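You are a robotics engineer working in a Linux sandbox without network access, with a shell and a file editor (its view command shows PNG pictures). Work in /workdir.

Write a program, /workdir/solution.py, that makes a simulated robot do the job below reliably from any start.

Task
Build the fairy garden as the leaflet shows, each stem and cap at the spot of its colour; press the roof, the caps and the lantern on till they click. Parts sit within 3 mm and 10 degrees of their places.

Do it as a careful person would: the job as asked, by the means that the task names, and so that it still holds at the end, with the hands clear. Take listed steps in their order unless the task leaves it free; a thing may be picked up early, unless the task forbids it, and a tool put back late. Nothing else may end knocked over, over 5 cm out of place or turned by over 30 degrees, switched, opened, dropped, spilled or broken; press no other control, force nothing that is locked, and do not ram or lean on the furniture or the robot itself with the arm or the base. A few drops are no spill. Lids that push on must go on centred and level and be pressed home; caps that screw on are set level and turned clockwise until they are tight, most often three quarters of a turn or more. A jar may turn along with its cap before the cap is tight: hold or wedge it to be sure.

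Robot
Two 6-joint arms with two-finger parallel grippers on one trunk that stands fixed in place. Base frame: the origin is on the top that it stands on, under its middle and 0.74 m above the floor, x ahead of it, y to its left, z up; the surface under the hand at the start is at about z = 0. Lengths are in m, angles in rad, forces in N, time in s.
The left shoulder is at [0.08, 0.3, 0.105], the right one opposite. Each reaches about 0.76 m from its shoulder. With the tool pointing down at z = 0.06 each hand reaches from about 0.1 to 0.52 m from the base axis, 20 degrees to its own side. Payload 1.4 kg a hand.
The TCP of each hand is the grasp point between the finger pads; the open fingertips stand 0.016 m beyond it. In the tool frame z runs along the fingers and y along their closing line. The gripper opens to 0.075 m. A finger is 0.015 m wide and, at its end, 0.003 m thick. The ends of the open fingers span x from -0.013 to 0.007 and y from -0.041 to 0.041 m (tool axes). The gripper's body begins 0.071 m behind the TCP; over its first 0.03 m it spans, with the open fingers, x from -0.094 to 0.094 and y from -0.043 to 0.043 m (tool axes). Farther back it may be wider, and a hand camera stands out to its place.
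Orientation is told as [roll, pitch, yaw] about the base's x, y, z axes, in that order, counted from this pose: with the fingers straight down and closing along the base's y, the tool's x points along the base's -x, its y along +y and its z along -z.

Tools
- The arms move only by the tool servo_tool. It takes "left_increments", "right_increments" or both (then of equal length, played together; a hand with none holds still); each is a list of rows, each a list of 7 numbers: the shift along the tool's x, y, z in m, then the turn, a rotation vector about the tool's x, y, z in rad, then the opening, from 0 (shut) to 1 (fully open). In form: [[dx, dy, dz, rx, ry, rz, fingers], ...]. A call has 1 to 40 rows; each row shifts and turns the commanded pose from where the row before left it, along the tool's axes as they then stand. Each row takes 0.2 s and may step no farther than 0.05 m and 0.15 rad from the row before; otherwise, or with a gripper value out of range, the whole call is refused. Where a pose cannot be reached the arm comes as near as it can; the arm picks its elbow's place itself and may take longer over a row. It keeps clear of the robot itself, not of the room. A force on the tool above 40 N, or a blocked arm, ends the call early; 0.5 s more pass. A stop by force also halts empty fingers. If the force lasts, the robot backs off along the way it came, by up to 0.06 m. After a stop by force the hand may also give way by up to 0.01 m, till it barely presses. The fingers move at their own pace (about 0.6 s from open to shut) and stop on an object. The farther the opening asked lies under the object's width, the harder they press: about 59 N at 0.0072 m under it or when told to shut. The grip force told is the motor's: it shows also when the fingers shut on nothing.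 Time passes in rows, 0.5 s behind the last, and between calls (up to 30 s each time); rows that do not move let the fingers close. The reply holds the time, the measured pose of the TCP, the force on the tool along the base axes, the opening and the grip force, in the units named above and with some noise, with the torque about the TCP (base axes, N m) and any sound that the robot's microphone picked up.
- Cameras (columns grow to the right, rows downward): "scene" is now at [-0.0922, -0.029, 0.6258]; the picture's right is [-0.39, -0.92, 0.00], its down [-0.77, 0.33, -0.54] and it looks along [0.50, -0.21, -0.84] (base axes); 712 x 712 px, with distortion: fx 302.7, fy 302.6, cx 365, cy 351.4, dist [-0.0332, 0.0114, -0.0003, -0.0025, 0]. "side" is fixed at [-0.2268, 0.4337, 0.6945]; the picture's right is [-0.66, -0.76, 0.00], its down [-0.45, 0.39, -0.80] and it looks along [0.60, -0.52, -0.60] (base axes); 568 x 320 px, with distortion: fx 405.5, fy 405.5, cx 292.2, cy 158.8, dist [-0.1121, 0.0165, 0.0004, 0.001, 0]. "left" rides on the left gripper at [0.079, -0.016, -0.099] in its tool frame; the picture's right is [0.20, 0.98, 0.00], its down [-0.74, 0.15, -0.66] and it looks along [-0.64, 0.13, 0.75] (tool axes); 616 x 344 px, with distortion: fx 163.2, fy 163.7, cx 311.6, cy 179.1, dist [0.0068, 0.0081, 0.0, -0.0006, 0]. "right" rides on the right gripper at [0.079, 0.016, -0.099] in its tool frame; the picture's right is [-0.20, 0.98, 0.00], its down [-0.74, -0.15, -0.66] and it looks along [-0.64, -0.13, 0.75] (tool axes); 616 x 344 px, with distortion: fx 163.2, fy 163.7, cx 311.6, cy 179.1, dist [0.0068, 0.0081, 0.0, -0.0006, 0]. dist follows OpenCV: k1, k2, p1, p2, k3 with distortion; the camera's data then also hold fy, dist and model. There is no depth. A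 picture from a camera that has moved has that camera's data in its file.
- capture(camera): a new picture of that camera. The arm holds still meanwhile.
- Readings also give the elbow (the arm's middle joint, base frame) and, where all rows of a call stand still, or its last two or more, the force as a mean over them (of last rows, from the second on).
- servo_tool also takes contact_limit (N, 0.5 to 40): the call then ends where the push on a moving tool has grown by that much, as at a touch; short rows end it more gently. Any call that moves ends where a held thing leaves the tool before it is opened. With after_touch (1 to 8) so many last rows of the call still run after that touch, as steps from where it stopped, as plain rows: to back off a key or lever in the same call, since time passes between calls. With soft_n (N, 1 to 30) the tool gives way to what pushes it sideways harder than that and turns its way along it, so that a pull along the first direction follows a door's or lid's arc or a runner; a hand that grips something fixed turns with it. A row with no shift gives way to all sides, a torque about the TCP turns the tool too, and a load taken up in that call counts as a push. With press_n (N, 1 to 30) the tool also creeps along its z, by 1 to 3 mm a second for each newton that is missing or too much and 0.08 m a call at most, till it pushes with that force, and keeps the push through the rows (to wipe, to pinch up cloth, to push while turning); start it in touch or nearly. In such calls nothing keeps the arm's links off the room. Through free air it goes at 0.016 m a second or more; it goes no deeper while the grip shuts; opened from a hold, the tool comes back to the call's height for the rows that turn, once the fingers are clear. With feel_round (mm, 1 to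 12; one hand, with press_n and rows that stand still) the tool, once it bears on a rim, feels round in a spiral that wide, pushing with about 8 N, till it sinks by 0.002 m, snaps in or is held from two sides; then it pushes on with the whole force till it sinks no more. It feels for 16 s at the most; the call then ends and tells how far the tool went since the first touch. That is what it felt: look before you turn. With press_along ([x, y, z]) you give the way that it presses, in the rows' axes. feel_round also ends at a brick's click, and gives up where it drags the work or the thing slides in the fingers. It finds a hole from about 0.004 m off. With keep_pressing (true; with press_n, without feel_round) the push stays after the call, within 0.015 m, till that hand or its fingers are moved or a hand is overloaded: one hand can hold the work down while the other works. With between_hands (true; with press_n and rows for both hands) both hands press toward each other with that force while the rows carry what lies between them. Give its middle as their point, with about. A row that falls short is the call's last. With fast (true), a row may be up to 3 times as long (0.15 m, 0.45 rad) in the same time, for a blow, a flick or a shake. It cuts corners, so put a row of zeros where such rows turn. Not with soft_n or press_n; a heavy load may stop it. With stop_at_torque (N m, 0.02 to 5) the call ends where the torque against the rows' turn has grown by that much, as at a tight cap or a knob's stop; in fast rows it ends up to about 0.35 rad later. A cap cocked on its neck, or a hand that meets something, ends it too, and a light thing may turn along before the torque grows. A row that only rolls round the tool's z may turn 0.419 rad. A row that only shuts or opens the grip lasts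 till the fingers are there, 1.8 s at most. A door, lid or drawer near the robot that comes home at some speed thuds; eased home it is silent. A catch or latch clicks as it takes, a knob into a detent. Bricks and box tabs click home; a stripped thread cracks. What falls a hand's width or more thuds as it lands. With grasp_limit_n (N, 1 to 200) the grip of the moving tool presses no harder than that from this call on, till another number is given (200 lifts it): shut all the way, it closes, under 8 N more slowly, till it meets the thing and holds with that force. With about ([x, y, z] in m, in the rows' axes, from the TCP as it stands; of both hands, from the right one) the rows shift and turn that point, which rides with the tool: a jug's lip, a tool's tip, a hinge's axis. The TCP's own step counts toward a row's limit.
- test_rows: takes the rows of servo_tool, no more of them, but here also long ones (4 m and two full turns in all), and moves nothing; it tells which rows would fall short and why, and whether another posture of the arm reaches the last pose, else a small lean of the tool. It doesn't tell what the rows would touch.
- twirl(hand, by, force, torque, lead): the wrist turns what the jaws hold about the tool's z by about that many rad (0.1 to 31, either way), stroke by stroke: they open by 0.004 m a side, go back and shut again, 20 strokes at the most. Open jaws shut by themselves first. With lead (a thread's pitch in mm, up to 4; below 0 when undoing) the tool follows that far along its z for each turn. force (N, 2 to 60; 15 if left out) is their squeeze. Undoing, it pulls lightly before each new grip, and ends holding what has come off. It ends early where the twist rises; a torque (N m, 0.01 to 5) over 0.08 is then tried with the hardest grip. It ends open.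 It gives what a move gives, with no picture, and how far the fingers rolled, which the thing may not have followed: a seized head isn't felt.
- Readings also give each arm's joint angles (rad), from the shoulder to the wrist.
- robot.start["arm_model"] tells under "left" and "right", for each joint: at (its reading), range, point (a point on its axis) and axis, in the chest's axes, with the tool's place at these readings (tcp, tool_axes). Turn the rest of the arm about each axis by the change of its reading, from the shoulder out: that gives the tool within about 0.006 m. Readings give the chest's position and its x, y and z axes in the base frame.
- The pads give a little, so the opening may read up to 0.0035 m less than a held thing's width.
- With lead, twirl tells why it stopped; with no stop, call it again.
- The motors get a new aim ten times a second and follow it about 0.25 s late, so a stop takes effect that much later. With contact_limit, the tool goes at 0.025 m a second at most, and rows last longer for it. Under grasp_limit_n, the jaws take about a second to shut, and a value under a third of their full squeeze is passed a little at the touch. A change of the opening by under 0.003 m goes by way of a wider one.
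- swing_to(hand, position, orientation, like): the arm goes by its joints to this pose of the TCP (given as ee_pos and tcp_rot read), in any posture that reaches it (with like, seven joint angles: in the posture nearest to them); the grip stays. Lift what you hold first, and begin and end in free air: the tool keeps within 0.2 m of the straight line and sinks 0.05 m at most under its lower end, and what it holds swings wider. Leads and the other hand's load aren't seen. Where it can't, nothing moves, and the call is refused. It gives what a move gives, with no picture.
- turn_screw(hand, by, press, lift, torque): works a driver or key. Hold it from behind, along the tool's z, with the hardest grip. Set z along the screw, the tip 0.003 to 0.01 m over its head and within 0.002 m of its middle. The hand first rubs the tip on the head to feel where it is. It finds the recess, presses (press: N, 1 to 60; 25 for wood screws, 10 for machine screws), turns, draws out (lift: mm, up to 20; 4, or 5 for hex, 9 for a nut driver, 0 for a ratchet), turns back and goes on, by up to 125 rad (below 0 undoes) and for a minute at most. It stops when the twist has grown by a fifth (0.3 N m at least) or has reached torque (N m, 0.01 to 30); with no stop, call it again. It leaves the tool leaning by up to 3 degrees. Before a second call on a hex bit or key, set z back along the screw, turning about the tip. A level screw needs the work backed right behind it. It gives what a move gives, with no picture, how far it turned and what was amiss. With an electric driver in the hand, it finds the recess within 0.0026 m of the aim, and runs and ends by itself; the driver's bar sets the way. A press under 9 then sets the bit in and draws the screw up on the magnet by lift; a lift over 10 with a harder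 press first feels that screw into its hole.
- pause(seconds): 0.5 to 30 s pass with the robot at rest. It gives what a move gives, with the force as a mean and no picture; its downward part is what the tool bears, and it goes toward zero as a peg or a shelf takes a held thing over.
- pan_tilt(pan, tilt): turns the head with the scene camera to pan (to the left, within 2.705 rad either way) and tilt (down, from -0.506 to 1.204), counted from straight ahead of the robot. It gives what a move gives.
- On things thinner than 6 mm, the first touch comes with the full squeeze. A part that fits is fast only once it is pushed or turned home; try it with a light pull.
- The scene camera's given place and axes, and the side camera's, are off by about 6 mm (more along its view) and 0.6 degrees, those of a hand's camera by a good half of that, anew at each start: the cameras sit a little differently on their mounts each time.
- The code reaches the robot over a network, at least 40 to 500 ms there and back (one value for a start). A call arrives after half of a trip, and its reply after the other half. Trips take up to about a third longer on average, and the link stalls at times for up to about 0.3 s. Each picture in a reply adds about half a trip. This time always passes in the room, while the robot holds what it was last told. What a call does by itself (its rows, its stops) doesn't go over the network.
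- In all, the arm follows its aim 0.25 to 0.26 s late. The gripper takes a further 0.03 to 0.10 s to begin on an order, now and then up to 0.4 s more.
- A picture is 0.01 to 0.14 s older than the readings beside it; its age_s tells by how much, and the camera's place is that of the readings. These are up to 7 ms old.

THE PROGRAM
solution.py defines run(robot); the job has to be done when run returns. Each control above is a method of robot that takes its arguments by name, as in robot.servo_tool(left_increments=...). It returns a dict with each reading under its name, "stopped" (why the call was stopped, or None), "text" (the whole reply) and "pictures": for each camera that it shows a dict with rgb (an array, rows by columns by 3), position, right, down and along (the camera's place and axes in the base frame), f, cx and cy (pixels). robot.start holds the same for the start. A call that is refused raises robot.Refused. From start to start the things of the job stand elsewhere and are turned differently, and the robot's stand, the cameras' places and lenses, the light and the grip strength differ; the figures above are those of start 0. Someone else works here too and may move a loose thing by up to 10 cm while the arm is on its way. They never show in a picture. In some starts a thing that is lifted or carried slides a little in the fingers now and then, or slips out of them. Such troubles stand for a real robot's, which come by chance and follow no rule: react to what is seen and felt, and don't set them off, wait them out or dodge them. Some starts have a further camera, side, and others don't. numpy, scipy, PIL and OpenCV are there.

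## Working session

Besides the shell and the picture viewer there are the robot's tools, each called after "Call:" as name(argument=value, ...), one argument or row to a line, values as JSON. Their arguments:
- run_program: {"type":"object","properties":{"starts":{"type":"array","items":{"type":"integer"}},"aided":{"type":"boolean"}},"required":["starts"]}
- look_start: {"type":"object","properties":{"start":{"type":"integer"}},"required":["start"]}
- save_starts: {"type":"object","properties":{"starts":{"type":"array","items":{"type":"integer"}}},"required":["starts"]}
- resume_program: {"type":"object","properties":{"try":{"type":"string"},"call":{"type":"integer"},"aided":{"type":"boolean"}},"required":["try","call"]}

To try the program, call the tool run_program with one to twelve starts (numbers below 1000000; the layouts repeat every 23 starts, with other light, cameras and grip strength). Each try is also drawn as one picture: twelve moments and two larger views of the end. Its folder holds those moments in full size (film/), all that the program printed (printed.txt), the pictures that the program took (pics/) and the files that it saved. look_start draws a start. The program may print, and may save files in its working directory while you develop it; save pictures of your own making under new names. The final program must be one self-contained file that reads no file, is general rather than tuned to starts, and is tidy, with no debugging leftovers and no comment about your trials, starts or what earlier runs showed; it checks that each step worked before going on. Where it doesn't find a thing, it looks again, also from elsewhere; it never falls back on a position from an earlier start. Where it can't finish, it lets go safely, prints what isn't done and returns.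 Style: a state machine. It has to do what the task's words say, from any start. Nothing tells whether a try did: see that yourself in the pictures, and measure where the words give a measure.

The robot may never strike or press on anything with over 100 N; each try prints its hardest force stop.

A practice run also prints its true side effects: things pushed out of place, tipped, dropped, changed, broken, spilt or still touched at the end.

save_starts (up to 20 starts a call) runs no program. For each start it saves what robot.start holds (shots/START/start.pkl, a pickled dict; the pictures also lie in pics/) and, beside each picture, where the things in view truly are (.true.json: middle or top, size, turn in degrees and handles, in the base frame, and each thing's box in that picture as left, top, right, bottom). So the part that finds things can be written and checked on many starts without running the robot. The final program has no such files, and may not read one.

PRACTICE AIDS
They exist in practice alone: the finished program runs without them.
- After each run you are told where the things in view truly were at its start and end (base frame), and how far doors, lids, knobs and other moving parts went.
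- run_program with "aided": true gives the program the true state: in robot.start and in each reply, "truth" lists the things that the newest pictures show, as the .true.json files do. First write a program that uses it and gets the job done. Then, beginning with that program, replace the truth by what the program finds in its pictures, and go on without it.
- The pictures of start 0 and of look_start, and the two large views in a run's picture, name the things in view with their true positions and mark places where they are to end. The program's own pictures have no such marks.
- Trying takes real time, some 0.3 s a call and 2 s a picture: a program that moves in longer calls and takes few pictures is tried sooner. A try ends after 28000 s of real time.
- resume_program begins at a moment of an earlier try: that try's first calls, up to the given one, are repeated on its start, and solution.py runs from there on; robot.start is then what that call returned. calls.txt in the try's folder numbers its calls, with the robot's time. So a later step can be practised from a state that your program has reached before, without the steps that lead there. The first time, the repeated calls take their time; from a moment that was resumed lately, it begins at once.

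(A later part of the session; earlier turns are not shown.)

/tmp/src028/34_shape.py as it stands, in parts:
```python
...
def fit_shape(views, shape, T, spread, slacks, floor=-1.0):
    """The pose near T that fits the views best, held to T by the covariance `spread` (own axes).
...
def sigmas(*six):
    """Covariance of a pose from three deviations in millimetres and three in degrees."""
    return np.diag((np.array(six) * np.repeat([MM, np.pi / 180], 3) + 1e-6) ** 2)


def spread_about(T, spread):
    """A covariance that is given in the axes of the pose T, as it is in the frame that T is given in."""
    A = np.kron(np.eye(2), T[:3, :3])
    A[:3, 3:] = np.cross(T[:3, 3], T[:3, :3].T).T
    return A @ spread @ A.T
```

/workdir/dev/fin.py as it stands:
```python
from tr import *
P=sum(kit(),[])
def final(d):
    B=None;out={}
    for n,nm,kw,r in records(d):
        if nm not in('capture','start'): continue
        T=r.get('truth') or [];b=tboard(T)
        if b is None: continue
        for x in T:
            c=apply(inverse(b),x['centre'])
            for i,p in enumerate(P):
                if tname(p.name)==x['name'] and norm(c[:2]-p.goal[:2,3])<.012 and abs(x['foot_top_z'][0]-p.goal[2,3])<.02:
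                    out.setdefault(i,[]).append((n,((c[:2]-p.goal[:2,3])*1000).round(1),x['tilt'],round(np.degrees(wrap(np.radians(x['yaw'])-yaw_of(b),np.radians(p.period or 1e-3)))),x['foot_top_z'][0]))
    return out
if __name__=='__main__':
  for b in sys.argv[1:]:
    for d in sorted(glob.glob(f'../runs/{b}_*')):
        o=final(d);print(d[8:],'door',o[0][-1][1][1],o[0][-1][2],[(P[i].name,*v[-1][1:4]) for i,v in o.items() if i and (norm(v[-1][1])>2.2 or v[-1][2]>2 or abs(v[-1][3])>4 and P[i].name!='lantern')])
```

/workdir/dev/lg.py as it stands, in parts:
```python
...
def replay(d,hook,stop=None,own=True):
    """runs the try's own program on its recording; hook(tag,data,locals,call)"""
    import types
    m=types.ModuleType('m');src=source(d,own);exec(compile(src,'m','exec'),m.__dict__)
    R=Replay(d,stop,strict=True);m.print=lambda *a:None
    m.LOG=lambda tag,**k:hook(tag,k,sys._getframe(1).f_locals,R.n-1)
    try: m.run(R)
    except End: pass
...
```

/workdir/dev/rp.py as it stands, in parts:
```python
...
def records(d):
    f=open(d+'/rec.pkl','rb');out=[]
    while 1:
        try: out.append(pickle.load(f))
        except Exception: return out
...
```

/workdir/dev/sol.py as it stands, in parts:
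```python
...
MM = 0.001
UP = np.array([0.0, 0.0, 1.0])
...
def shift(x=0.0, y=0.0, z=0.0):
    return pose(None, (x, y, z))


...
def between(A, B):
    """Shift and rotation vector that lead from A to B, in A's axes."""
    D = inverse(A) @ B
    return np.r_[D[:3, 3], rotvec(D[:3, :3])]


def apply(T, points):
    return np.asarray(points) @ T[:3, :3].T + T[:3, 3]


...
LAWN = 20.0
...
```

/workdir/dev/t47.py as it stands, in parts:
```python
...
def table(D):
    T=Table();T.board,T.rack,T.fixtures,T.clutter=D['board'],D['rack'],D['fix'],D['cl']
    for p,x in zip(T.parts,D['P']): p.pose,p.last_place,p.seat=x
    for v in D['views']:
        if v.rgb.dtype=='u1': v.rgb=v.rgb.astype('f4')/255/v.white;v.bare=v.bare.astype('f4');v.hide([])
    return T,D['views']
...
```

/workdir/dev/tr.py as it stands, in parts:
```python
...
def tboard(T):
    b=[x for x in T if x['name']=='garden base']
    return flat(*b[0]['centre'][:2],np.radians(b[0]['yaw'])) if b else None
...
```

```bash
cd /workdir/dev && export OMP_NUM_THREADS=1 OPENBLAS_NUM_THREADS=1 && cat > t87.py <<'E'
from fin import *
for d in sorted(sum([glob.glob(f'../runs/{b}_*') for b in ('019','022','023','024','029')],[])):
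    o=final(d);L=log(d)
    if 0 not in o: continue
    ver=[e for e in L if e['tag']=='verify' and e['name']=='door'][0];c=ver['call']
    g=[e for e in L if e['tag']=='grip' and e['call']<c][-1];st=[e for e in L if e['tag']=='seated' and e['call']<c][-1];pr=[e for e in L if e['tag']=='press' and e['call']<c][-1:]
    R={n:(nm,r) for n,nm,kw,r in records(d) if st['call']-2<=n<=c};side=g['side']
    B=tboard(R[c][1]['truth'])[:3,:3]
    pos=[np.array(r[side+'_ee_pos'])@B for n,(nm,r) in R.items() if nm!='capture']
    F=[np.array(r[side+'_contact_force'])@B for n,(nm,r) in R.items() if nm!='capture']
    b=[x for x in o[0] if x[0]<c][-1];a=[x for x in o[0] if x[0]>=c][0]
    print(d[8:],'thin' if abs(g['hold'][1,1])>.7 else 'wide','p%.2f'%np.arcsin(g['hold'][2,0]),'before',b[1][1],b[2],b[4],'after t',a[2],'est',(st['at']*1e3).round(1),[nm[:2] for nm,r in R.values()],[((p-pos[1])*1e3).round(1)[1:].tolist() for p in [pos[0]]+pos[2:-1]],'V q%.2f'%ver['quality'],(between(ver['old'],ver['T'])[:2]*1e3).round(1))
E
python3 t87.py | sed "s/'//g"
```

```text
019_start138 wide p-0.10 before -0.0 0 0.013 after t 0 est [ 0.5  0.9 -1.3] [se, se, ca, se, sw, se, ca] [[0.0, -0.1], [0.0, 0.2], [0.1, 0.3]] V q1.49 [-0.  -0.6]
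019_start139 wide p-0.05 before 1.2 2 0.014 after t 0 est [ 0.2  0.4 -0.2] [se, se, ca, se, se, ca] [[0.2, -0.3], [-0.0, 0.1]] V q1.37 [-0.5 -1.1]
019_start141 wide p0.00 before 0.6 1 0.014 after t 0 est [ 0.   1.2 -0.6] [se, se, ca, se, se, ca] [[0.1, -0.4], [-0.3, 0.0]] V q1.40 [ 0.2 -0.3]
019_start142 wide p-0.05 before 0.2 1 0.014 after t 0 est [ 0.1  0.5 -0.6] [se, se, ca, se, sw, se, ca] [[-0.0, -0.3], [-0.0, 0.1], [-0.1, 0.1]] V q1.42 [-0.4 -1. ]
019_start143 wide p-0.05 before 0.2 1 0.015 after t 0 est [-0.3  0.9  0.1] [se, se, ca, se, se, ca] [[0.1, -0.3], [-0.1, 0.2]] V q1.47 [-0.4 -0.7]
019_start144 wide p-0.10 before 0.8 1 0.013 after t 7 est [ 0.2  1.5 -1.3] [se, se, ca, se, sw, se, ca] [[0.2, -0.2], [-0.5, 0.0], [-0.5, 0.1]] V q1.10 [ 0.5 -4.2]
019_start146 wide p-0.05 before 0.4 1 0.015 after t 0 est [-0.3 -0.3  0.8] [se, se, ca, se, se, ca] [[0.2, -0.4], [0.4, 0.1]] V q1.46 [-0.3 -1.2]
019_start147 wide p-0.05 before 1.5 1 0.015 after t 0 est [0.1 0.9 1. ] [se, se, ca, se, sw, se, ca] [[0.2, -0.4], [0.3, 0.1], [0.3, 0.1]] V q1.45 [-0.3 -0.6]
019_start148 wide p-0.10 before -0.5 2 0.013 after t 0 est [-0.2 -0.7 -0.5] [se, se, ca, se, sw, se, ca] [[0.2, -0.1], [0.1, 0.2], [0.2, 0.2]] V q1.40 [-0.5 -1.1]
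019_start149 wide p-0.05 before -0.7 1 0.013 after t 0 est [-0.1  0.5 -1.3] [se, se, ca, se, se, ca] [[-0.1, -0.1], [0.1, 0.0]] V q1.47 [-0.5 -1.2]
019_start151 thin p-0.05 before -0.1 1 0.013 after t 0 est [-1.6 -0.4 -0.3] [se, se, ca, se, sw, se, ca] [[-0.2, -0.3], [0.1, 0.1], [0.1, 0.1]] V q1.04 [ 0.2 -0.2]
022_start162 wide p-0.05 before 1.2 2 0.013 after t 0 est [ 1.  -0.2  0.2] [se, se, ca, se, se, ca] [[0.4, -0.3], [0.1, 0.1]] V q1.38 [-0.3 -1.1]
022_start163 wide p-0.05 before -0.6 2 0.013 after t 0 est [ 0.1  0.5 -1.1] [se, se, ca, se, sw, se, ca] [[0.4, -0.1], [0.0, 0.1], [0.0, 0.1]] V q1.41 [-0.4 -0.9]
022_start164 wide p-0.10 before 0.6 1 0.014 after t 0 est [-0.4  1.4 -0.5] [se, se, ca, se, se, ca] [[0.3, -0.3], [-0.1, 0.1]] V q1.48 [-0.1 -0.4]
022_start165 wide p-0.05 before 0.2 1 0.013 after t 0 est [-0.   0.4 -0.6] [se, se, ca, se, se, ca] [[0.1, -0.3], [0.1, 0.1]] V q1.47 [-0.4 -0.8]
022_start166 wide p-0.05 before 1.0 1 0.014 after t 0 est [-0.1  0.2 -0.2] [se, se, ca, se, se, ca] [[0.1, -0.3], [-0.0, 0.1]] V q1.43 [-0.6 -0.8]
022_start167 wide p-0.10 before 0.8 1 0.014 after t 0 est [0.2 1.1 0.3] [se, se, ca, se, se, ca] [[0.3, -0.3], [-0.2, 0.0]] V q1.45 [ 0.4 -0.8]
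022_start168 wide p0.00 before 0.6 2 0.013 after t 0 est [ 0.6  0.6 -1.5] [se, se, ca, se, sw, se, ca] [[0.4, -0.5], [-0.1, 0.1], [-0.1, 0.1]] V q1.47 [-0.  -0.6]
022_start169 wide p-0.05 before 1.4 2 0.013 after t 0 est [ 0.7 -0.  -0.1] [se, se, ca, se, se, ca] [[0.3, -0.7], [0.0, 0.2]] V q1.47 [ 0.3 -0.7]
022_start170 wide p-0.05 before 0.5 1 0.013 after t 0 est [ 0.6  0.8 -1.2] [se, se, ca, se, sw, se, ca] [[-0.1, -0.7], [-0.1, 0.2], [-0.1, 0.2]] V q1.47 [ 0.3 -0.4]
022_start171 wide p-0.10 before -0.5 3 0.013 after t 0 est [-0.2  0.3 -0.2] [se, se, ca, se, sw, se, ca] [[0.3, -0.1], [0.2, 0.0], [0.2, 0.1]] V q1.45 [-0.3 -1. ]
022_start172 wide p-0.05 before 0.3 2 0.013 after t 0 est [ 0.1  0.6 -1.5] [se, se, ca, se, sw, se, ca] [[0.0, -0.8], [0.2, 0.2], [0.2, 0.2]] V q1.47 [-0.5 -1.1]
022_start173 wide p-0.20 before -0.1 2 0.013 after t 0 est [ 0.7  1.5 -1.7] [se, se, ca, se, sw, se, ca] [[-0.3, -0.3], [0.1, 0.1], [0.1, 0.1]] V q1.44 [ 0.3 -1.1]
023_start174 thin p0.00 before 0.0 2 0.014 after t 0 est [-1.6 -0.6  0.6] [se, se, ca, se, se, ca] [[0.0, -0.3], [0.0, 0.2]] V q1.01 [ 0.3 -0.4]
023_start175 wide p-0.25 before 0.5 2 0.013 after t 0 est [ 0.2  0.7 -1.6] [se, se, ca, se, sw, se, ca] [[-0.3, -0.5], [0.1, 0.1], [0.1, 0.1]] V q1.49 [-0.4 -1. ]
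023_start176 wide p-0.05 before 0.2 2 0.013 after t 0 est [ 0.6  0.8 -1. ] [se, se, ca, se, sw, se, ca] [[0.5, -0.3], [0.2, 0.1], [0.3, 0.1]] V q1.41 [ 0.3 -1.1]
023_start177 thin p-0.05 before -0.1 2 0.013 after t 0 est [-1.6 -0.2  0.8] [se, se, ca, se, sw, se, ca] [[-0.7, -1.0], [0.1, 0.1], [0.2, 0.1]] V q1.07 [-0.3 -0.4]
023_start178 wide p-0.05 before 1.7 2 0.013 after t 0 est [-0.5  1.  -1.4] [se, se, ca, se, sw, se, ca] [[0.2, -0.2], [0.0, 0.1], [0.0, 0.2]] V q1.43 [-0.6 -0.6]
023_start179 wide p-0.05 before -0.0 2 0.013 after t 6 est [ 0.6  0.8 -1.4] [se, se, ca, se, se, ca] [[0.3, -0.4], [0.1, 0.1]] V q1.19 [ 0.1 -4. ]
023_start180 wide p-0.05 before 0.8 2 0.013 after t 0 est [ 0.1  0.2 -1. ] [se, se, ca, se, sw, se, ca] [[0.2, -0.5], [0.0, 0.2], [-0.1, 0.2]] V q1.47 [-0.3 -1. ]
023_start181 wide p-0.05 before -0.1 2 0.013 after t 0 est [ 0.3  0.4 -0.2] [se, se, ca, se, se, ca] [[-0.1, -1.0], [-0.1, 0.3]] V q1.45 [ 0.2 -0.5]
023_start182 wide p-0.05 before 0.7 1 0.013 after t 0 est [ 0.9  1.1 -1.7] [se, se, ca, se, sw, se, ca] [[0.1, -1.0], [0.0, 0.1], [0.0, 0.1]] V q1.45 [ 0.  -0.7]
023_start183 wide p-0.05 before 0.6 2 0.013 after t 0 est [ 0.1  0.9 -0.9] [se, se, ca, se, sw, se, ca] [[0.4, -0.2], [-0.1, 0.1], [-0.0, 0.0]] V q1.42 [-0.6 -1.2]
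023_start184 wide p-0.10 before -0.0 2 0.013 after t 0 est [ 0.5  1.  -1.4] [se, se, ca, se, sw, se, ca] [[0.1, -0.2], [0.1, 0.0], [0.1, 0.0]] V q1.49 [-0.  -0.8]
023_start185 wide p-0.05 before 1.2 2 0.014 after t 0 est [ 0.4 -0.4  1. ] [se, se, ca, se, sw, se, ca] [[0.1, -0.3], [0.1, 0.0], [0.1, 0.1]] V q1.43 [ 0.2 -1.1]
024_start186 wide p-0.05 before 0.7 2 0.013 after t 8 est [ 0.4  0.5 -1. ] [se, se, ca, se, se, ca] [[0.2, 0.1], [-0.1, 0.1]] V q0.86 [-0.6 -4.8]
024_start187 wide p0.00 before -0.4 1 0.013 after t 0 est [-0.7  0.7 -1. ] [se, se, ca, se, se, ca] [[1.2, -0.2], [-0.1, 0.1]] V q1.38 [-0.3 -1.1]
024_start188 wide p-0.05 before 1.2 1 0.015 after t 8 est [0.1 0.7 0.3] [se, se, ca, se, sw, se, ca] [[0.2, -0.4], [0.1, 0.1], [0.1, 0.1]] V q0.84 [-0.5 -4.8]
024_start189 wide p-0.05 before 1.0 1 0.014 after t 0 est [-0.1  0.9 -0.9] [se, se, ca, se, sw, se, ca] [[0.3, -0.4], [0.2, 0.0], [0.2, 0.0]] V q1.49 [-0.6 -0.6]
024_start190 wide p-0.10 before -0.2 2 0.013 after t 0 est [-0.7  0.5 -1.7] [se, se, ca, se, sw, se, ca] [[0.1, -0.3], [-0.2, 0.0], [-0.2, 0.0]] V q1.46 [-0.2 -1. ]
024_start191 wide p0.00 before -0.4 2 0.014 after t 0 est [-0.3  0.9  0.2] [se, se, ca, se, se, ca] [[0.4, -0.3], [0.2, 0.1]] V q1.42 [-0.4 -1.1]
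024_start192 wide p-0.05 before 0.4 1 0.014 after t 0 est [ 0.3 -1.   0.5] [se, se, ca, se, se, ca] [[0.2, -0.5], [0.2, 0.2]] V q1.44 [-0.3 -1. ]
024_start193 wide p-0.05 before 0.5 0 0.013 after t 8 est [ 0.3  1.3 -1.7] [se, se, ca, se, sw, se, ca] [[0.1, -1.0], [0.2, 0.2], [0.2, 0.2]] V q1.03 [-0.3 -4.7]
024_start194 wide p-0.05 before 0.8 3 0.013 after t 0 est [-0.   0.6 -0.5] [se, se, ca, se, sw, se, ca] [[0.9, -0.4], [0.0, 0.1], [0.0, 0.1]] V q1.38 [-0.4 -0.7]
024_start195 wide p-0.05 before 0.3 2 0.015 after t 0 est [0.2 0.8 0.3] [se, se, ca, se, sw, se, ca] [[0.0, -0.3], [0.0, 0.2], [0.0, 0.2]] V q1.42 [-0.3 -1.1]
024_start196 thin p-0.05 before 0.8 2 0.013 after t 0 est [-0.2 -0.1  1. ] [se, se, ca, se, se, ca] [[0.1, -0.4], [0.2, 0.1]] V q1.11 [0.3 0.1]
024_start197 thin p0.00 before -0.1 2 0.013 after t 0 est [-0.4 -0.3  0.6] [se, se, ca, se, se, ca] [[-0.3, -0.6], [0.1, 0.2]] V q0.96 [ 0.7 -0.3]
029_start201 wide p-0.05 before 0.6 2 0.013 after t 0 est [-0.1  0.4 -0.9] [se, se, ca, se, sw, se, ca] [[0.5, -0.5], [0.2, 0.1], [0.2, 0.1]] V q1.47 [-0.6 -1.2]
029_start208 wide p-0.05 before 1.2 1 0.013 after t 0 est [ 0.6  0.5 -1.1] [se, se, ca, se, sw, se, ca] [[0.3, -0.5], [-0.1, 0.1], [-0.2, 0.2]] V q1.43 [ 0.3 -0.3]
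029_start210 wide p0.00 before 0.6 1 0.013 after t 0 est [ 0.4  1.  -0.6] [se, se, ca, se, se, ca] [[0.9, -1.0], [-0.3, 0.1]] V q1.43 [ 0.3 -0.3]
029_start211 wide p-0.05 before 0.2 1 0.015 after t 0 est [-0.3  0.5  0.5] [se, se, ca, se, sw, se, ca] [[0.1, -0.2], [0.1, 0.0], [-0.3, 0.1]] V q1.42 [-0.5 -1. ]
029_start212 wide p-0.05 before 1.0 2 0.013 after t 0 est [-0.2 -0.  -1.3] [se, se, ca, se, se, ca] [[0.3, -0.4], [-0.1, 0.1]] V q1.46 [-0.5 -1.2]
029_start213 wide p-0.10 before -0.2 2 0.013 after t 0 est [-0.6  0.9 -1.8] [se, se, ca, se, sw, se, ca] [[-0.1, -0.3], [-0.1, 0.1], [-0.1, 0.1]] V q1.43 [-0.4 -0.9]
029_start215 wide p-0.05 before 0.4 2 0.013 after t 0 est [-0.7 -0.3 -0.4] [se, se, ca, se, sw, se, ca] [[0.1, 0.0], [-0.1, -0.2], [-0.0, -0.2]] V q1.45 [-0.3 -1. ]
029_start216 wide p-0.05 before 1.5 2 0.013 after t 0 est [ 0.1  0.7 -0.8] [se, se, ca, se, sw, se, ca] [[0.2, -0.6], [0.3, 0.1], [0.3, 0.1]] V q1.47 [ 0.1 -0.4]
029_start221 wide p-0.25 before 0.5 1 0.013 after t 0 est [ 0.   1.1 -2. ] [se, se, ca, se, sw, se, ca] [[-0.4, -0.5], [0.1, 0.1], [0.3, 0.2]] V q1.50 [-0.5 -1.1]
029_start224 wide p-0.05 before 1.7 2 0.013 after t 8 est [-0.   0.5 -0.6] [se, se, ca, se, sw, se, ca] [[0.2, -0.5], [0.0, 0.1], [0.1, 0.1]] V q0.89 [-0.7 -4.7]
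029_start225 wide p-0.05 before 0.1 2 0.013 after t 0 est [-0.6  0.7 -1.2] [se, se, ca, se, sw, se, ca] [[0.1, -0.3], [0.0, 0.1], [0.1, 0.1]] V q1.49 [-0.2 -1. ]
029_start229 wide p-0.05 before 0.6 2 0.014 after t 0 est [-0.2  0.8  0.1] [se, se, ca, se, sw, se, ca] [[0.5, -0.3], [-0.0, -0.1], [-0.1, -0.1]] V q1.40 [-0.4 -0.4]
```

```bash
cd /workdir/dev && export OMP_NUM_THREADS=1 OPENBLAS_NUM_THREADS=1 && grep -n -A32 "^def fit_shape" ../src/34_shape.py; grep -n -A8 "^def spread_about\|^def sigmas\|^def best_fit" ../src/*.py; cat > t88.py <<'E'
from fin import *
def work(s):
    d=rd(s);o=final(d);out=[]
    def hook(tag,k,loc,call):
        if tag!='verify' or not loc['part'].racked: return
        part,view,seat=loc['part'],loc['view'],loc['seat'];i=loc['self'].table.parts.index(part)
        tr=[x for x in o[i] if x[0]<=call][-1]
        sp=spread_about(shift(z=.0035),sigmas(1.2,0.7,0,5,0,0.4))
        T,q=fit_shape([view],part.shape,seat,sp,(4,3,2,1,1,0),LAWN*MM)
        b=between(seat,T);top=(apply(T,UP*part.height)-apply(seat,UP*part.height))@seat[:3,1]
        out.append(f"{part.name[0]}{call} t{tr[2]} w{k['worth']:.1f} y{between(seat,k['T'])[1]*1e3:.1f} L{np.degrees(b[3]):.1f} top{top*1e3:.1f} q{q/part.usual_fit:.1f}")
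    replay(d,hook);print(s,' | '.join(out),flush=True)
for s in sys.argv[1:]: work(s)
E
(python3 t88.py 019_start149 023_start179 024_start186 024_start188 029_start210 029_start213 > /tmp/o1 2>&1 & python3 t88.py 024_start190 024_start193 029_start224 029_start201 029_start229 029_start216 > /tmp/o2 2>&1; wait; cat /tmp/o1 /tmp/o2)
```

```text
133:def fit_shape(views, shape, T, spread, slacks, floor=-1.0):
134-    """The pose near T that fits the views best, held to T by the covariance `spread` (own axes).
135-
136-    Returns the pose and the share of the pictures' contrast there that the shape explains.
137-    """
138-    centre, prior = T, np.linalg.inv(spread)
139-    for slack in slacks:
140-        H, g, misfit, without = (sum(terms) for terms in zip(*(compare(view, shape, T, slack, floor) for view in views)))
141-        T = T @ step(np.linalg.solve(H + prior, 1.2 * g - prior @ between(centre, T)))
142-    return T, (without - misfit) / (without + 10)
143-
144-
145-def best_fit(fits):
146-    return max(fits, key=lambda fit: fit[1])
147-
148-
149-def sigmas(*six):
150-    """Covariance of a pose from three deviations in millimetres and three in degrees."""
151-    return np.diag((np.array(six) * np.repeat([MM, np.pi / 180], 3) + 1e-6) ** 2)
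152-
153-
154-def spread_about(T, spread):
155-    """A covariance that is given in the axes of the pose T, as it is in the frame that T is given in."""
156-    A = np.kron(np.eye(2), T[:3, :3])
157-    A[:3, 3:] = np.cross(T[:3, 3], T[:3, :3].T).T
158-    return A @ spread @ A.T
../src/34_shape.py:145:def best_fit(fits):
../src/34_shape.py-146-    return max(fits, key=lambda fit: fit[1])
../src/34_shape.py-147-
../src/34_shape.py-148-
../src/34_shape.py:149:def sigmas(*six):
../src/34_shape.py-150-    """Covariance of a pose from three deviations in millimetres and three in degrees."""
../src/34_shape.py-151-    return np.diag((np.array(six) * np.repeat([MM, np.pi / 180], 3) + 1e-6) ** 2)
../src/34_shape.py-152-
../src/34_shape.py-153-
../src/34_shape.py:154:def spread_about(T, spread):
../src/34_shape.py-155-    """A covariance that is given in the axes of the pose T, as it is in the frame that T is given in."""
../src/34_shape.py-156-    A = np.kron(np.eye(2), T[:3, :3])
../src/34_shape.py-157-    A[:3, 3:] = np.cross(T[:3, 3], T[:3, :3].T).T
../src/34_shape.py-158-    return A @ spread @ A.T
019_start149 d85 t0 w1.1 y-1.2 L1.6 top-1.2 q1.5 | f575 t0 w1.0 y-0.3 L-0.5 top-0.2 q1.4 | f606 t10 w1.0 y3.1 L-9.5 top4.4 q1.5 | f639 t0 w1.0 y0.5 L-0.6 top0.5 q1.5 | f641 t0 w0.8 y-0.5 L0.3 top-0.4 q1.2 | f641 t10 w0.8 y3.8 L-7.4 top3.9 q1.4 | f643 t0 w0.6 y-0.5 L0.8 top-0.5 q1.3 | f643 t10 w0.8 y3.0 L-9.1 top4.4 q1.5 | f643 t0 w1.0 y0.2 L0.2 top0.1 q1.5 | d646 t0 w0.7 y-0.5 L-1.2 top0.7 q1.3 | f646 t0 w0.8 y-0.2 L-0.9 top-0.0 q1.4 | f646 t10 w1.0 y2.9 L-11.1 top5.0 q1.5 | f646 t0 w1.0 y0.1 L2.6 top-0.2 q1.5 | d648 t0 w0.6 y-0.4 L0.1 top-0.1 q1.4 | f648 t0 w0.9 y-0.0 L-2.8 top0.8 q1.5 | f648 t10 w0.9 y3.2 L-10.4 top4.9 q1.5 | f648 t0 w0.7 y-2.5 L2.5 top-1.6 q0.8
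023_start179 d85 t6 w1.1 y-4.0 L6.5 top-4.3 q1.4 | f581 t0 w1.0 y-0.5 L0.1 top-0.5 q1.5 | f608 t0 w1.0 y0.6 L-0.4 top0.6 q1.4 | f642 t0 w1.0 y0.6 L-0.6 top0.6 q1.5 | f644 t0 w0.7 y0.1 L0.3 top-0.2 q0.9 | f644 t0 w0.7 y0.3 L-0.4 top0.2 q0.9 | d646 t10 w0.5 y-3.5 L6.0 top-3.9 q1.3 | f646 t0 w0.8 y-0.4 L-0.4 top-0.3 q1.4 | f646 t0 w0.9 y0.5 L0.5 top0.3 q1.4 | f646 t0 w0.9 y0.4 L2.2 top0.1 q1.4 | d649 t10 w0.7 y-2.1 L-7.4 top5.1 q0.8 | f649 t0 w0.6 y-1.0 L1.2 top-1.0 q1.2 | f649 t0 w0.8 y0.7 L-0.6 top0.7 q1.4 | f649 t0 w1.0 y0.6 L-0.1 top0.6 q1.2 | d651 t10 w0.8 y-1.5 L0.1 top-0.1 q1.1 | f651 t0 w0.9 y0.2 L1.9 top-0.0 q1.4 | f651 t0 w0.7 y0.3 L0.0 top0.3 q1.5
024_start186 d73 t8 w1.1 y-4.8 L8.0 top-5.1 q1.2 | f562 t0 w1.0 y-0.3 L-0.5 top-0.2 q1.4 | f590 t0 w1.0 y0.5 L0.2 top0.4 q1.4 | f620 t0 w1.0 y0.7 L-1.9 top0.9 q1.4 | d622 t10 w0.7 y-0.4 L-1.3 top0.6 q0.9 | f622 t0 w0.8 y0.1 L2.5 top-0.3 q1.4 | f622 t0 w0.9 y-0.2 L0.2 top-0.2 q1.5 | d624 t10 w0.6 y-3.0 L-7.9 top5.2 q0.7 | f624 t0 w0.4 y-0.5 L0.5 top-0.6 q1.3 | f624 t0 w0.6 y-0.1 L-0.7 top0.1 q1.4 | f624 t0 w0.8 y0.4 L-0.5 top0.5 q1.5 | d627 t10 w0.6 y-3.6 L4.3 top-2.8 q1.1 | f627 t0 w0.8 y-0.7 L0.2 top-0.5 q1.4 | f627 t0 w0.8 y0.2 L1.1 top-0.1 q1.4 | f627 t0 w0.7 y-0.0 L1.8 top-0.4 q1.5 | d629 t10 w0.9 y-2.0 L2.0 top-1.3 q0.9 | f629 t0 w1.0 y-0.4 L0.7 top-0.4 q1.5 | f629 t0 w0.8 y0.1 L0.7 top-0.0 q1.5
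024_start188 d72 t8 w1.1 y-4.8 L7.9 top-5.1 q1.2 | f631 t0 w1.0 y-0.4 L-0.2 top-0.3 q1.4 | f685 t0 w1.0 y-0.3 L-0.9 top-0.1 q1.5 | f713 t0 w1.0 y0.7 L-0.8 top0.7 q1.5 | d715 t10 w0.7 y-0.9 L-0.7 top0.2 q0.9 | f715 t0 w0.7 y-0.0 L-0.6 top0.1 q1.4 | f715 t0 w0.8 y-0.1 L-1.5 top0.2 q1.4 | f715 t0 w1.0 y-0.1 L0.4 top-0.1 q1.5 | d717 t10 w0.8 y-0.5 L-0.0 top-0.1 q0.9 | f717 t0 w0.9 y-0.2 L0.1 top-0.2 q1.4 | f717 t0 w0.8 y-0.2 L0.2 top-0.2 q1.4 | f717 t0 w0.6 y0.7 L-0.9 top0.7 q1.6 | d720 t10 w0.8 y-4.0 L4.8 top-3.2 q1.1 | f720 t0 w0.9 y0.2 L1.4 top-0.1 q1.6 | d722 t10 w0.8 y-3.2 L-5.8 top3.8 q0.5 | f722 t0 w0.3 y-0.8 L0.8 top-0.8 q1.3
029_start210 d106 t0 w1.1 y-0.3 L0.3 top-0.3 q1.4 | f628 t0 w1.1 y-0.0 L-0.1 top-0.0 q1.3 | f674 t0 w1.1 y-0.2 L-0.2 top-0.2 q1.3 | f811 t0 w1.0 y0.3 L-0.1 top0.3 q1.4 | d813 t0 w0.9 y0.3 L-0.6 top0.3 q1.1 | d816 t0 w0.8 y-0.2 L-2.5 top1.5 q1.3 | f816 t0 w0.9 y-0.2 L-0.7 top0.1 q1.4 | f816 t0 w1.0 y0.1 L-0.8 top0.2 q1.4 | f816 t0 w1.0 y0.4 L1.1 top0.2 q1.3 | d818 t0 w0.5 y-0.1 L0.9 top-0.6 q0.4 | f818 t0 w1.1 y-0.2 L0.6 top-0.2 q0.9 | f818 t0 w0.6 y-0.3 L-0.1 top-0.2 q1.0 | f818 t0 w0.7 y0.2 L-0.4 top0.3 q0.8 | d820 t0 w0.9 y-0.5 L0.7 top-0.4 q1.4 | f820 t0 w1.0 y-0.2 L-1.0 top-0.1 q1.3 | f820 t0 w0.7 y0.7 L-0.6 top0.6 q1.3
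029_start213 d97 t0 w1.1 y-0.9 L1.3 top-1.0 q1.5 | f774 t0 w1.1 y-0.4 L0.2 top-0.4 q1.3 | f803 t0 w1.1 y0.2 L-0.2 top0.2 q1.3 | f831 t0 w1.0 y-0.1 L0.6 top-0.1 q1.3 | d833 t0 w0.8 y-1.1 L-2.1 top1.0 q1.3 | f833 t0 w0.9 y-0.3 L-0.5 top-0.2 q1.4 | f833 t0 w1.0 y0.2 L-1.3 top0.5 q1.4 | f833 t0 w1.0 y0.3 L0.1 top0.2 q1.3 | f835 t0 w0.7 y0.2 L-1.2 top0.1 q1.0 | f835 t0 w0.8 y0.4 L0.6 top-0.2 q0.8 | d838 t0 w1.1 y-0.4 L0.6 top-0.6 q1.1 | f838 t0 w1.0 y-0.3 L-0.6 top-0.2 q0.8 | f838 t0 w0.9 y-0.7 L7.6 top-3.9 q0.5 | f838 t0 w0.6 y-0.6 L1.2 top-0.6 q0.5 | d840 t0 w0.8 y-1.5 L-2.9 top1.6 q1.4 | f840 t0 w0.9 y0.1 L-1.1 top0.2 q1.2 | f840 t0 w0.6 y0.1 L-0.2 top0.1 q1.3
024_start190 d89 t0 w1.1 y-1.0 L1.5 top-1.1 q1.5 | f660 t10 w1.1 y0.4 L8.0 top-4.6 q1.3 | f702 t0 w1.0 y-0.2 L-0.9 top-0.1 q1.4 | f929 t0 w1.0 y-0.4 L1.3 top-0.6 q1.5 | d932 t0 w0.8 y-0.2 L-6.4 top4.0 q1.0 | f932 t10 w0.7 y-0.3 L-2.0 top-0.1 q0.6 | f932 t0 w0.8 y-0.5 L-0.4 top-0.5 q1.4 | f932 t0 w0.9 y0.0 L0.6 top-0.0 q1.3 | d934 t0 w1.0 y-1.1 L2.2 top-1.4 q1.5 | d936 t0 w0.8 y-0.3 L-1.7 top1.0 q1.4 | f936 t10 w0.9 y-3.9 L7.5 top-4.1 q1.4 | f936 t0 w0.9 y0.3 L-2.3 top0.5 q1.5 | f936 t0 w0.8 y-0.5 L1.4 top-0.6 q1.5 | d939 t0 w1.0 y-0.9 L1.9 top-1.2 q1.0 | f939 t10 w1.0 y-0.1 L-2.3 top0.9 q0.8 | f939 t0 w0.8 y-0.2 L0.2 top-0.2 q1.1 | f939 t0 w0.6 y-0.4 L0.8 top-0.4 q1.2
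024_start193 d102 t8 w1.1 y-4.7 L7.7 top-5.1 q1.3 | f671 t0 w1.0 y0.3 L-0.2 top0.3 q1.2 | f705 t0 w1.0 y0.5 L-0.3 top0.5 q1.3 | f742 t0 w1.0 y0.5 L-1.2 top0.5 q1.3 | d744 t10 w0.6 y-1.7 L-4.7 top2.8 q0.7 | f744 t0 w0.6 y0.1 L0.2 top0.0 q1.3 | f744 t0 w0.8 y0.5 L0.6 top0.3 q1.5 | f744 t0 w0.4 y0.3 L0.7 top0.2 q1.4 | f746 t0 w0.7 y0.4 L4.0 top-0.7 q0.8 | f746 t0 w0.8 y-0.9 L2.8 top-1.2 q0.8 | d749 t10 w0.9 y-1.2 L0.5 top-0.4 q1.1 | f749 t0 w0.9 y0.5 L0.6 top0.4 q1.4 | d751 t10 w0.8 y-1.0 L-1.4 top0.8 q0.6 | f751 t0 w0.4 y0.4 L-0.5 top0.4 q1.3 | f751 t0 w0.8 y0.6 L-0.1 top0.6 q1.3 | f751 t0 w0.6 y0.7 L-0.8 top0.7 q1.3
029_start224 d70 t8 w1.1 y-4.7 L7.9 top-5.2 q1.2 | f603 t0 w1.0 y-0.3 L-0.7 top-0.1 q1.5 | f634 t0 w1.0 y-0.8 L1.0 top-0.8 q1.4 | f666 t0 w1.0 y0.7 L-1.1 top0.8 q1.4 | d668 t10 w0.6 y-3.1 L-7.6 top5.1 q0.7 | f668 t0 w0.6 y-0.7 L-0.7 top-0.5 q1.3 | f668 t0 w0.7 y-0.8 L0.3 top-0.7 q1.5 | f668 t0 w1.0 y0.7 L0.5 top0.5 q1.5 | d671 t10 w0.8 y-1.8 L-0.0 top-0.0 q1.0 | f671 t0 w0.9 y-0.0 L-0.6 top0.1 q1.5 | f671 t0 w0.9 y-0.1 L-0.8 top0.1 q1.5 | f671 t0 w0.7 y0.6 L-0.8 top0.7 q1.5 | f673 t0 w0.8 y-0.3 L0.6 top-0.3 q1.0 | f673 t0 w0.8 y-0.1 L0.5 top-0.3 q0.9 | d675 t10 w0.7 y-2.3 L1.5 top-1.2 q1.1 | f675 t0 w0.7 y-0.2 L-1.1 top0.1 q1.5 | f675 t0 w0.8 y-0.3 L-1.5 top0.0 q1.5 | f675 t0 w0.9 y0.0 L2.8 top-0.3 q1.5
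029_start201 d110 t0 w1.1 y-1.2 L1.7 top-1.3 q1.5 | f779 t0 w1.0 y-0.5 L0.3 top-0.5 q1.3 | f814 t0 w1.0 y-0.4 L-0.7 top-0.3 q1.6 | f847 t0 w1.0 y0.6 L-1.1 top0.7 q1.4 | d850 t0 w0.6 y2.1 L-5.9 top3.5 q1.3 | f850 t0 w0.6 y-0.1 L-0.2 top-0.1 q1.5 | f850 t0 w0.8 y-0.4 L-1.0 top-0.2 q1.5 | f850 t0 w0.9 y0.1 L0.3 top0.1 q1.4 | f852 t0 w0.8 y-0.4 L1.3 top-0.4 q1.1 | f852 t0 w0.8 y-0.6 L0.4 top-0.6 q1.1 | d854 t0 w0.8 y-1.1 L-1.0 top0.5 q1.4 | f854 t0 w0.3 y0.0 L-2.7 top0.3 q1.5 | f854 t0 w1.0 y-0.1 L-1.8 top0.1 q1.5 | f854 t0 w0.8 y0.4 L0.2 top0.3 q1.5 | d857 t0 w0.7 y-1.1 L0.9 top-0.7 q1.5 | f857 t0 w0.8 y0.3 L-0.7 top0.6 q1.4 | f857 t0 w1.0 y0.1 L-1.4 top0.4 q1.5 | f857 t0 w1.0 y-0.1 L3.7 top-0.7 q1.5
029_start229 d70 t0 w1.1 y-0.4 L0.5 top-0.4 q1.4 | f604 t0 w1.0 y-0.5 L-0.3 top-0.5 q1.4 | f632 t0 w1.0 y-0.6 L0.0 top-0.5 q1.4 | f665 t0 w1.0 y0.5 L-0.6 top0.5 q1.2 | d667 t0 w0.5 y0.7 L-3.9 top2.4 q1.3 | f667 t0 w0.6 y0.2 L-0.8 top0.3 q1.1 | f667 t0 w0.7 y0.1 L-1.0 top0.3 q1.3 | f667 t0 w1.0 y0.6 L0.6 top0.4 q1.4 | d669 t0 w0.8 y-1.0 L-1.3 top0.7 q1.3 | f669 t0 w1.0 y-0.2 L0.1 top-0.2 q1.4 | f669 t0 w0.9 y0.6 L0.4 top0.4 q1.4 | d672 t0 w0.7 y3.0 L-6.9 top4.4 q1.0 | f672 t0 w0.7 y-0.5 L0.8 top-0.7 q1.2 | f672 t0 w0.8 y-0.5 L1.0 top-0.6 q1.2 | f672 t0 w0.4 y0.5 L-0.1 top0.4 q1.3 | d674 t0 w0.8 y-1.1 L1.3 top-0.9 q1.4 | f674 t0 w1.0 y-0.2 L-2.1 top0.1 q1.4 | f674 t0 w1.0 y-0.4 L-0.9 top-0.2 q1.3 | f674 t0 w0.6 y-0.1 L0.1 top-0.1 q1.3
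029_start216 d77 t0 w1.1 y-0.4 L0.4 top-0.4 q1.5 | f615 t0 w1.0 y0.3 L-0.1 top0.3 q1.2 | f641 t0 w1.0 y0.3 L0.1 top0.2 q1.2 | f675 t0 w1.0 y0.4 L-0.5 top0.4 q1.2 | f678 t0 w0.7 y-1.0 L1.7 top-0.7 q0.9 | f678 t0 w0.8 y-0.0 L0.2 top-0.0 q0.8 | f678 t0 w0.7 y0.7 L-0.8 top0.5 q0.8 | d680 t0 w0.7 y-0.5 L-7.1 top4.2 q1.2 | f680 t0 w0.7 y0.6 L0.7 top0.4 q1.3 | f680 t0 w0.8 y0.4 L0.5 top0.3 q1.4 | f680 t0 w0.9 y0.3 L0.3 top0.3 q1.4 | f682 t0 w0.9 y0.3 L-0.9 top0.4 q0.8 | f682 t0 w0.8 y0.2 L-0.0 top0.2 q0.6 | f682 t0 w0.6 y1.4 L-2.5 top1.4 q0.6 | f685 t0 w0.9 y0.5 L0.4 top0.4 q1.3 | f685 t0 w1.0 y0.4 L1.0 top0.2 q1.3 | f685 t0 w0.9 y0.5 L0.9 top0.2 q1.3
```

```bash
cd /workdir; ls; wc -l src/*.py; cat build.sh
```

```text
build.sh
dev
pics
runs
shots
solution.py
src
start0
   102 src/00_head.py
    48 src/10_board.py
   130 src/20_chain.py
   143 src/30_view.py
    11 src/32_paints.py
   158 src/34_shape.py
   111 src/36_kit.py
   126 src/38_parts.py
    35 src/40_findboard.py
    75 src/42_room.py
    97 src/44_search.py
   117 src/46_body.py
   220 src/50_arm.py
   150 src/55_grip.py
   292 src/60_table.py
   644 src/70_job.py
  2459 total
#!/bin/bash
# ./build.sh            -> final solution.py (lines ending in #dev are dropped);  ./build.sh tail.py -> with a development tail
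cd /workdir; (cat src/*.py; echo; echo "def LOG(*a, **k): pass") > dev/sol.py
if [ $# = 0 ]; then cat src/*.py | grep -v '#dev$' > solution.py; else cp dev/sol.py solution.py; fi
for t in "$@"; do echo >> solution.py; cat dev/$t >> solution.py; done
```

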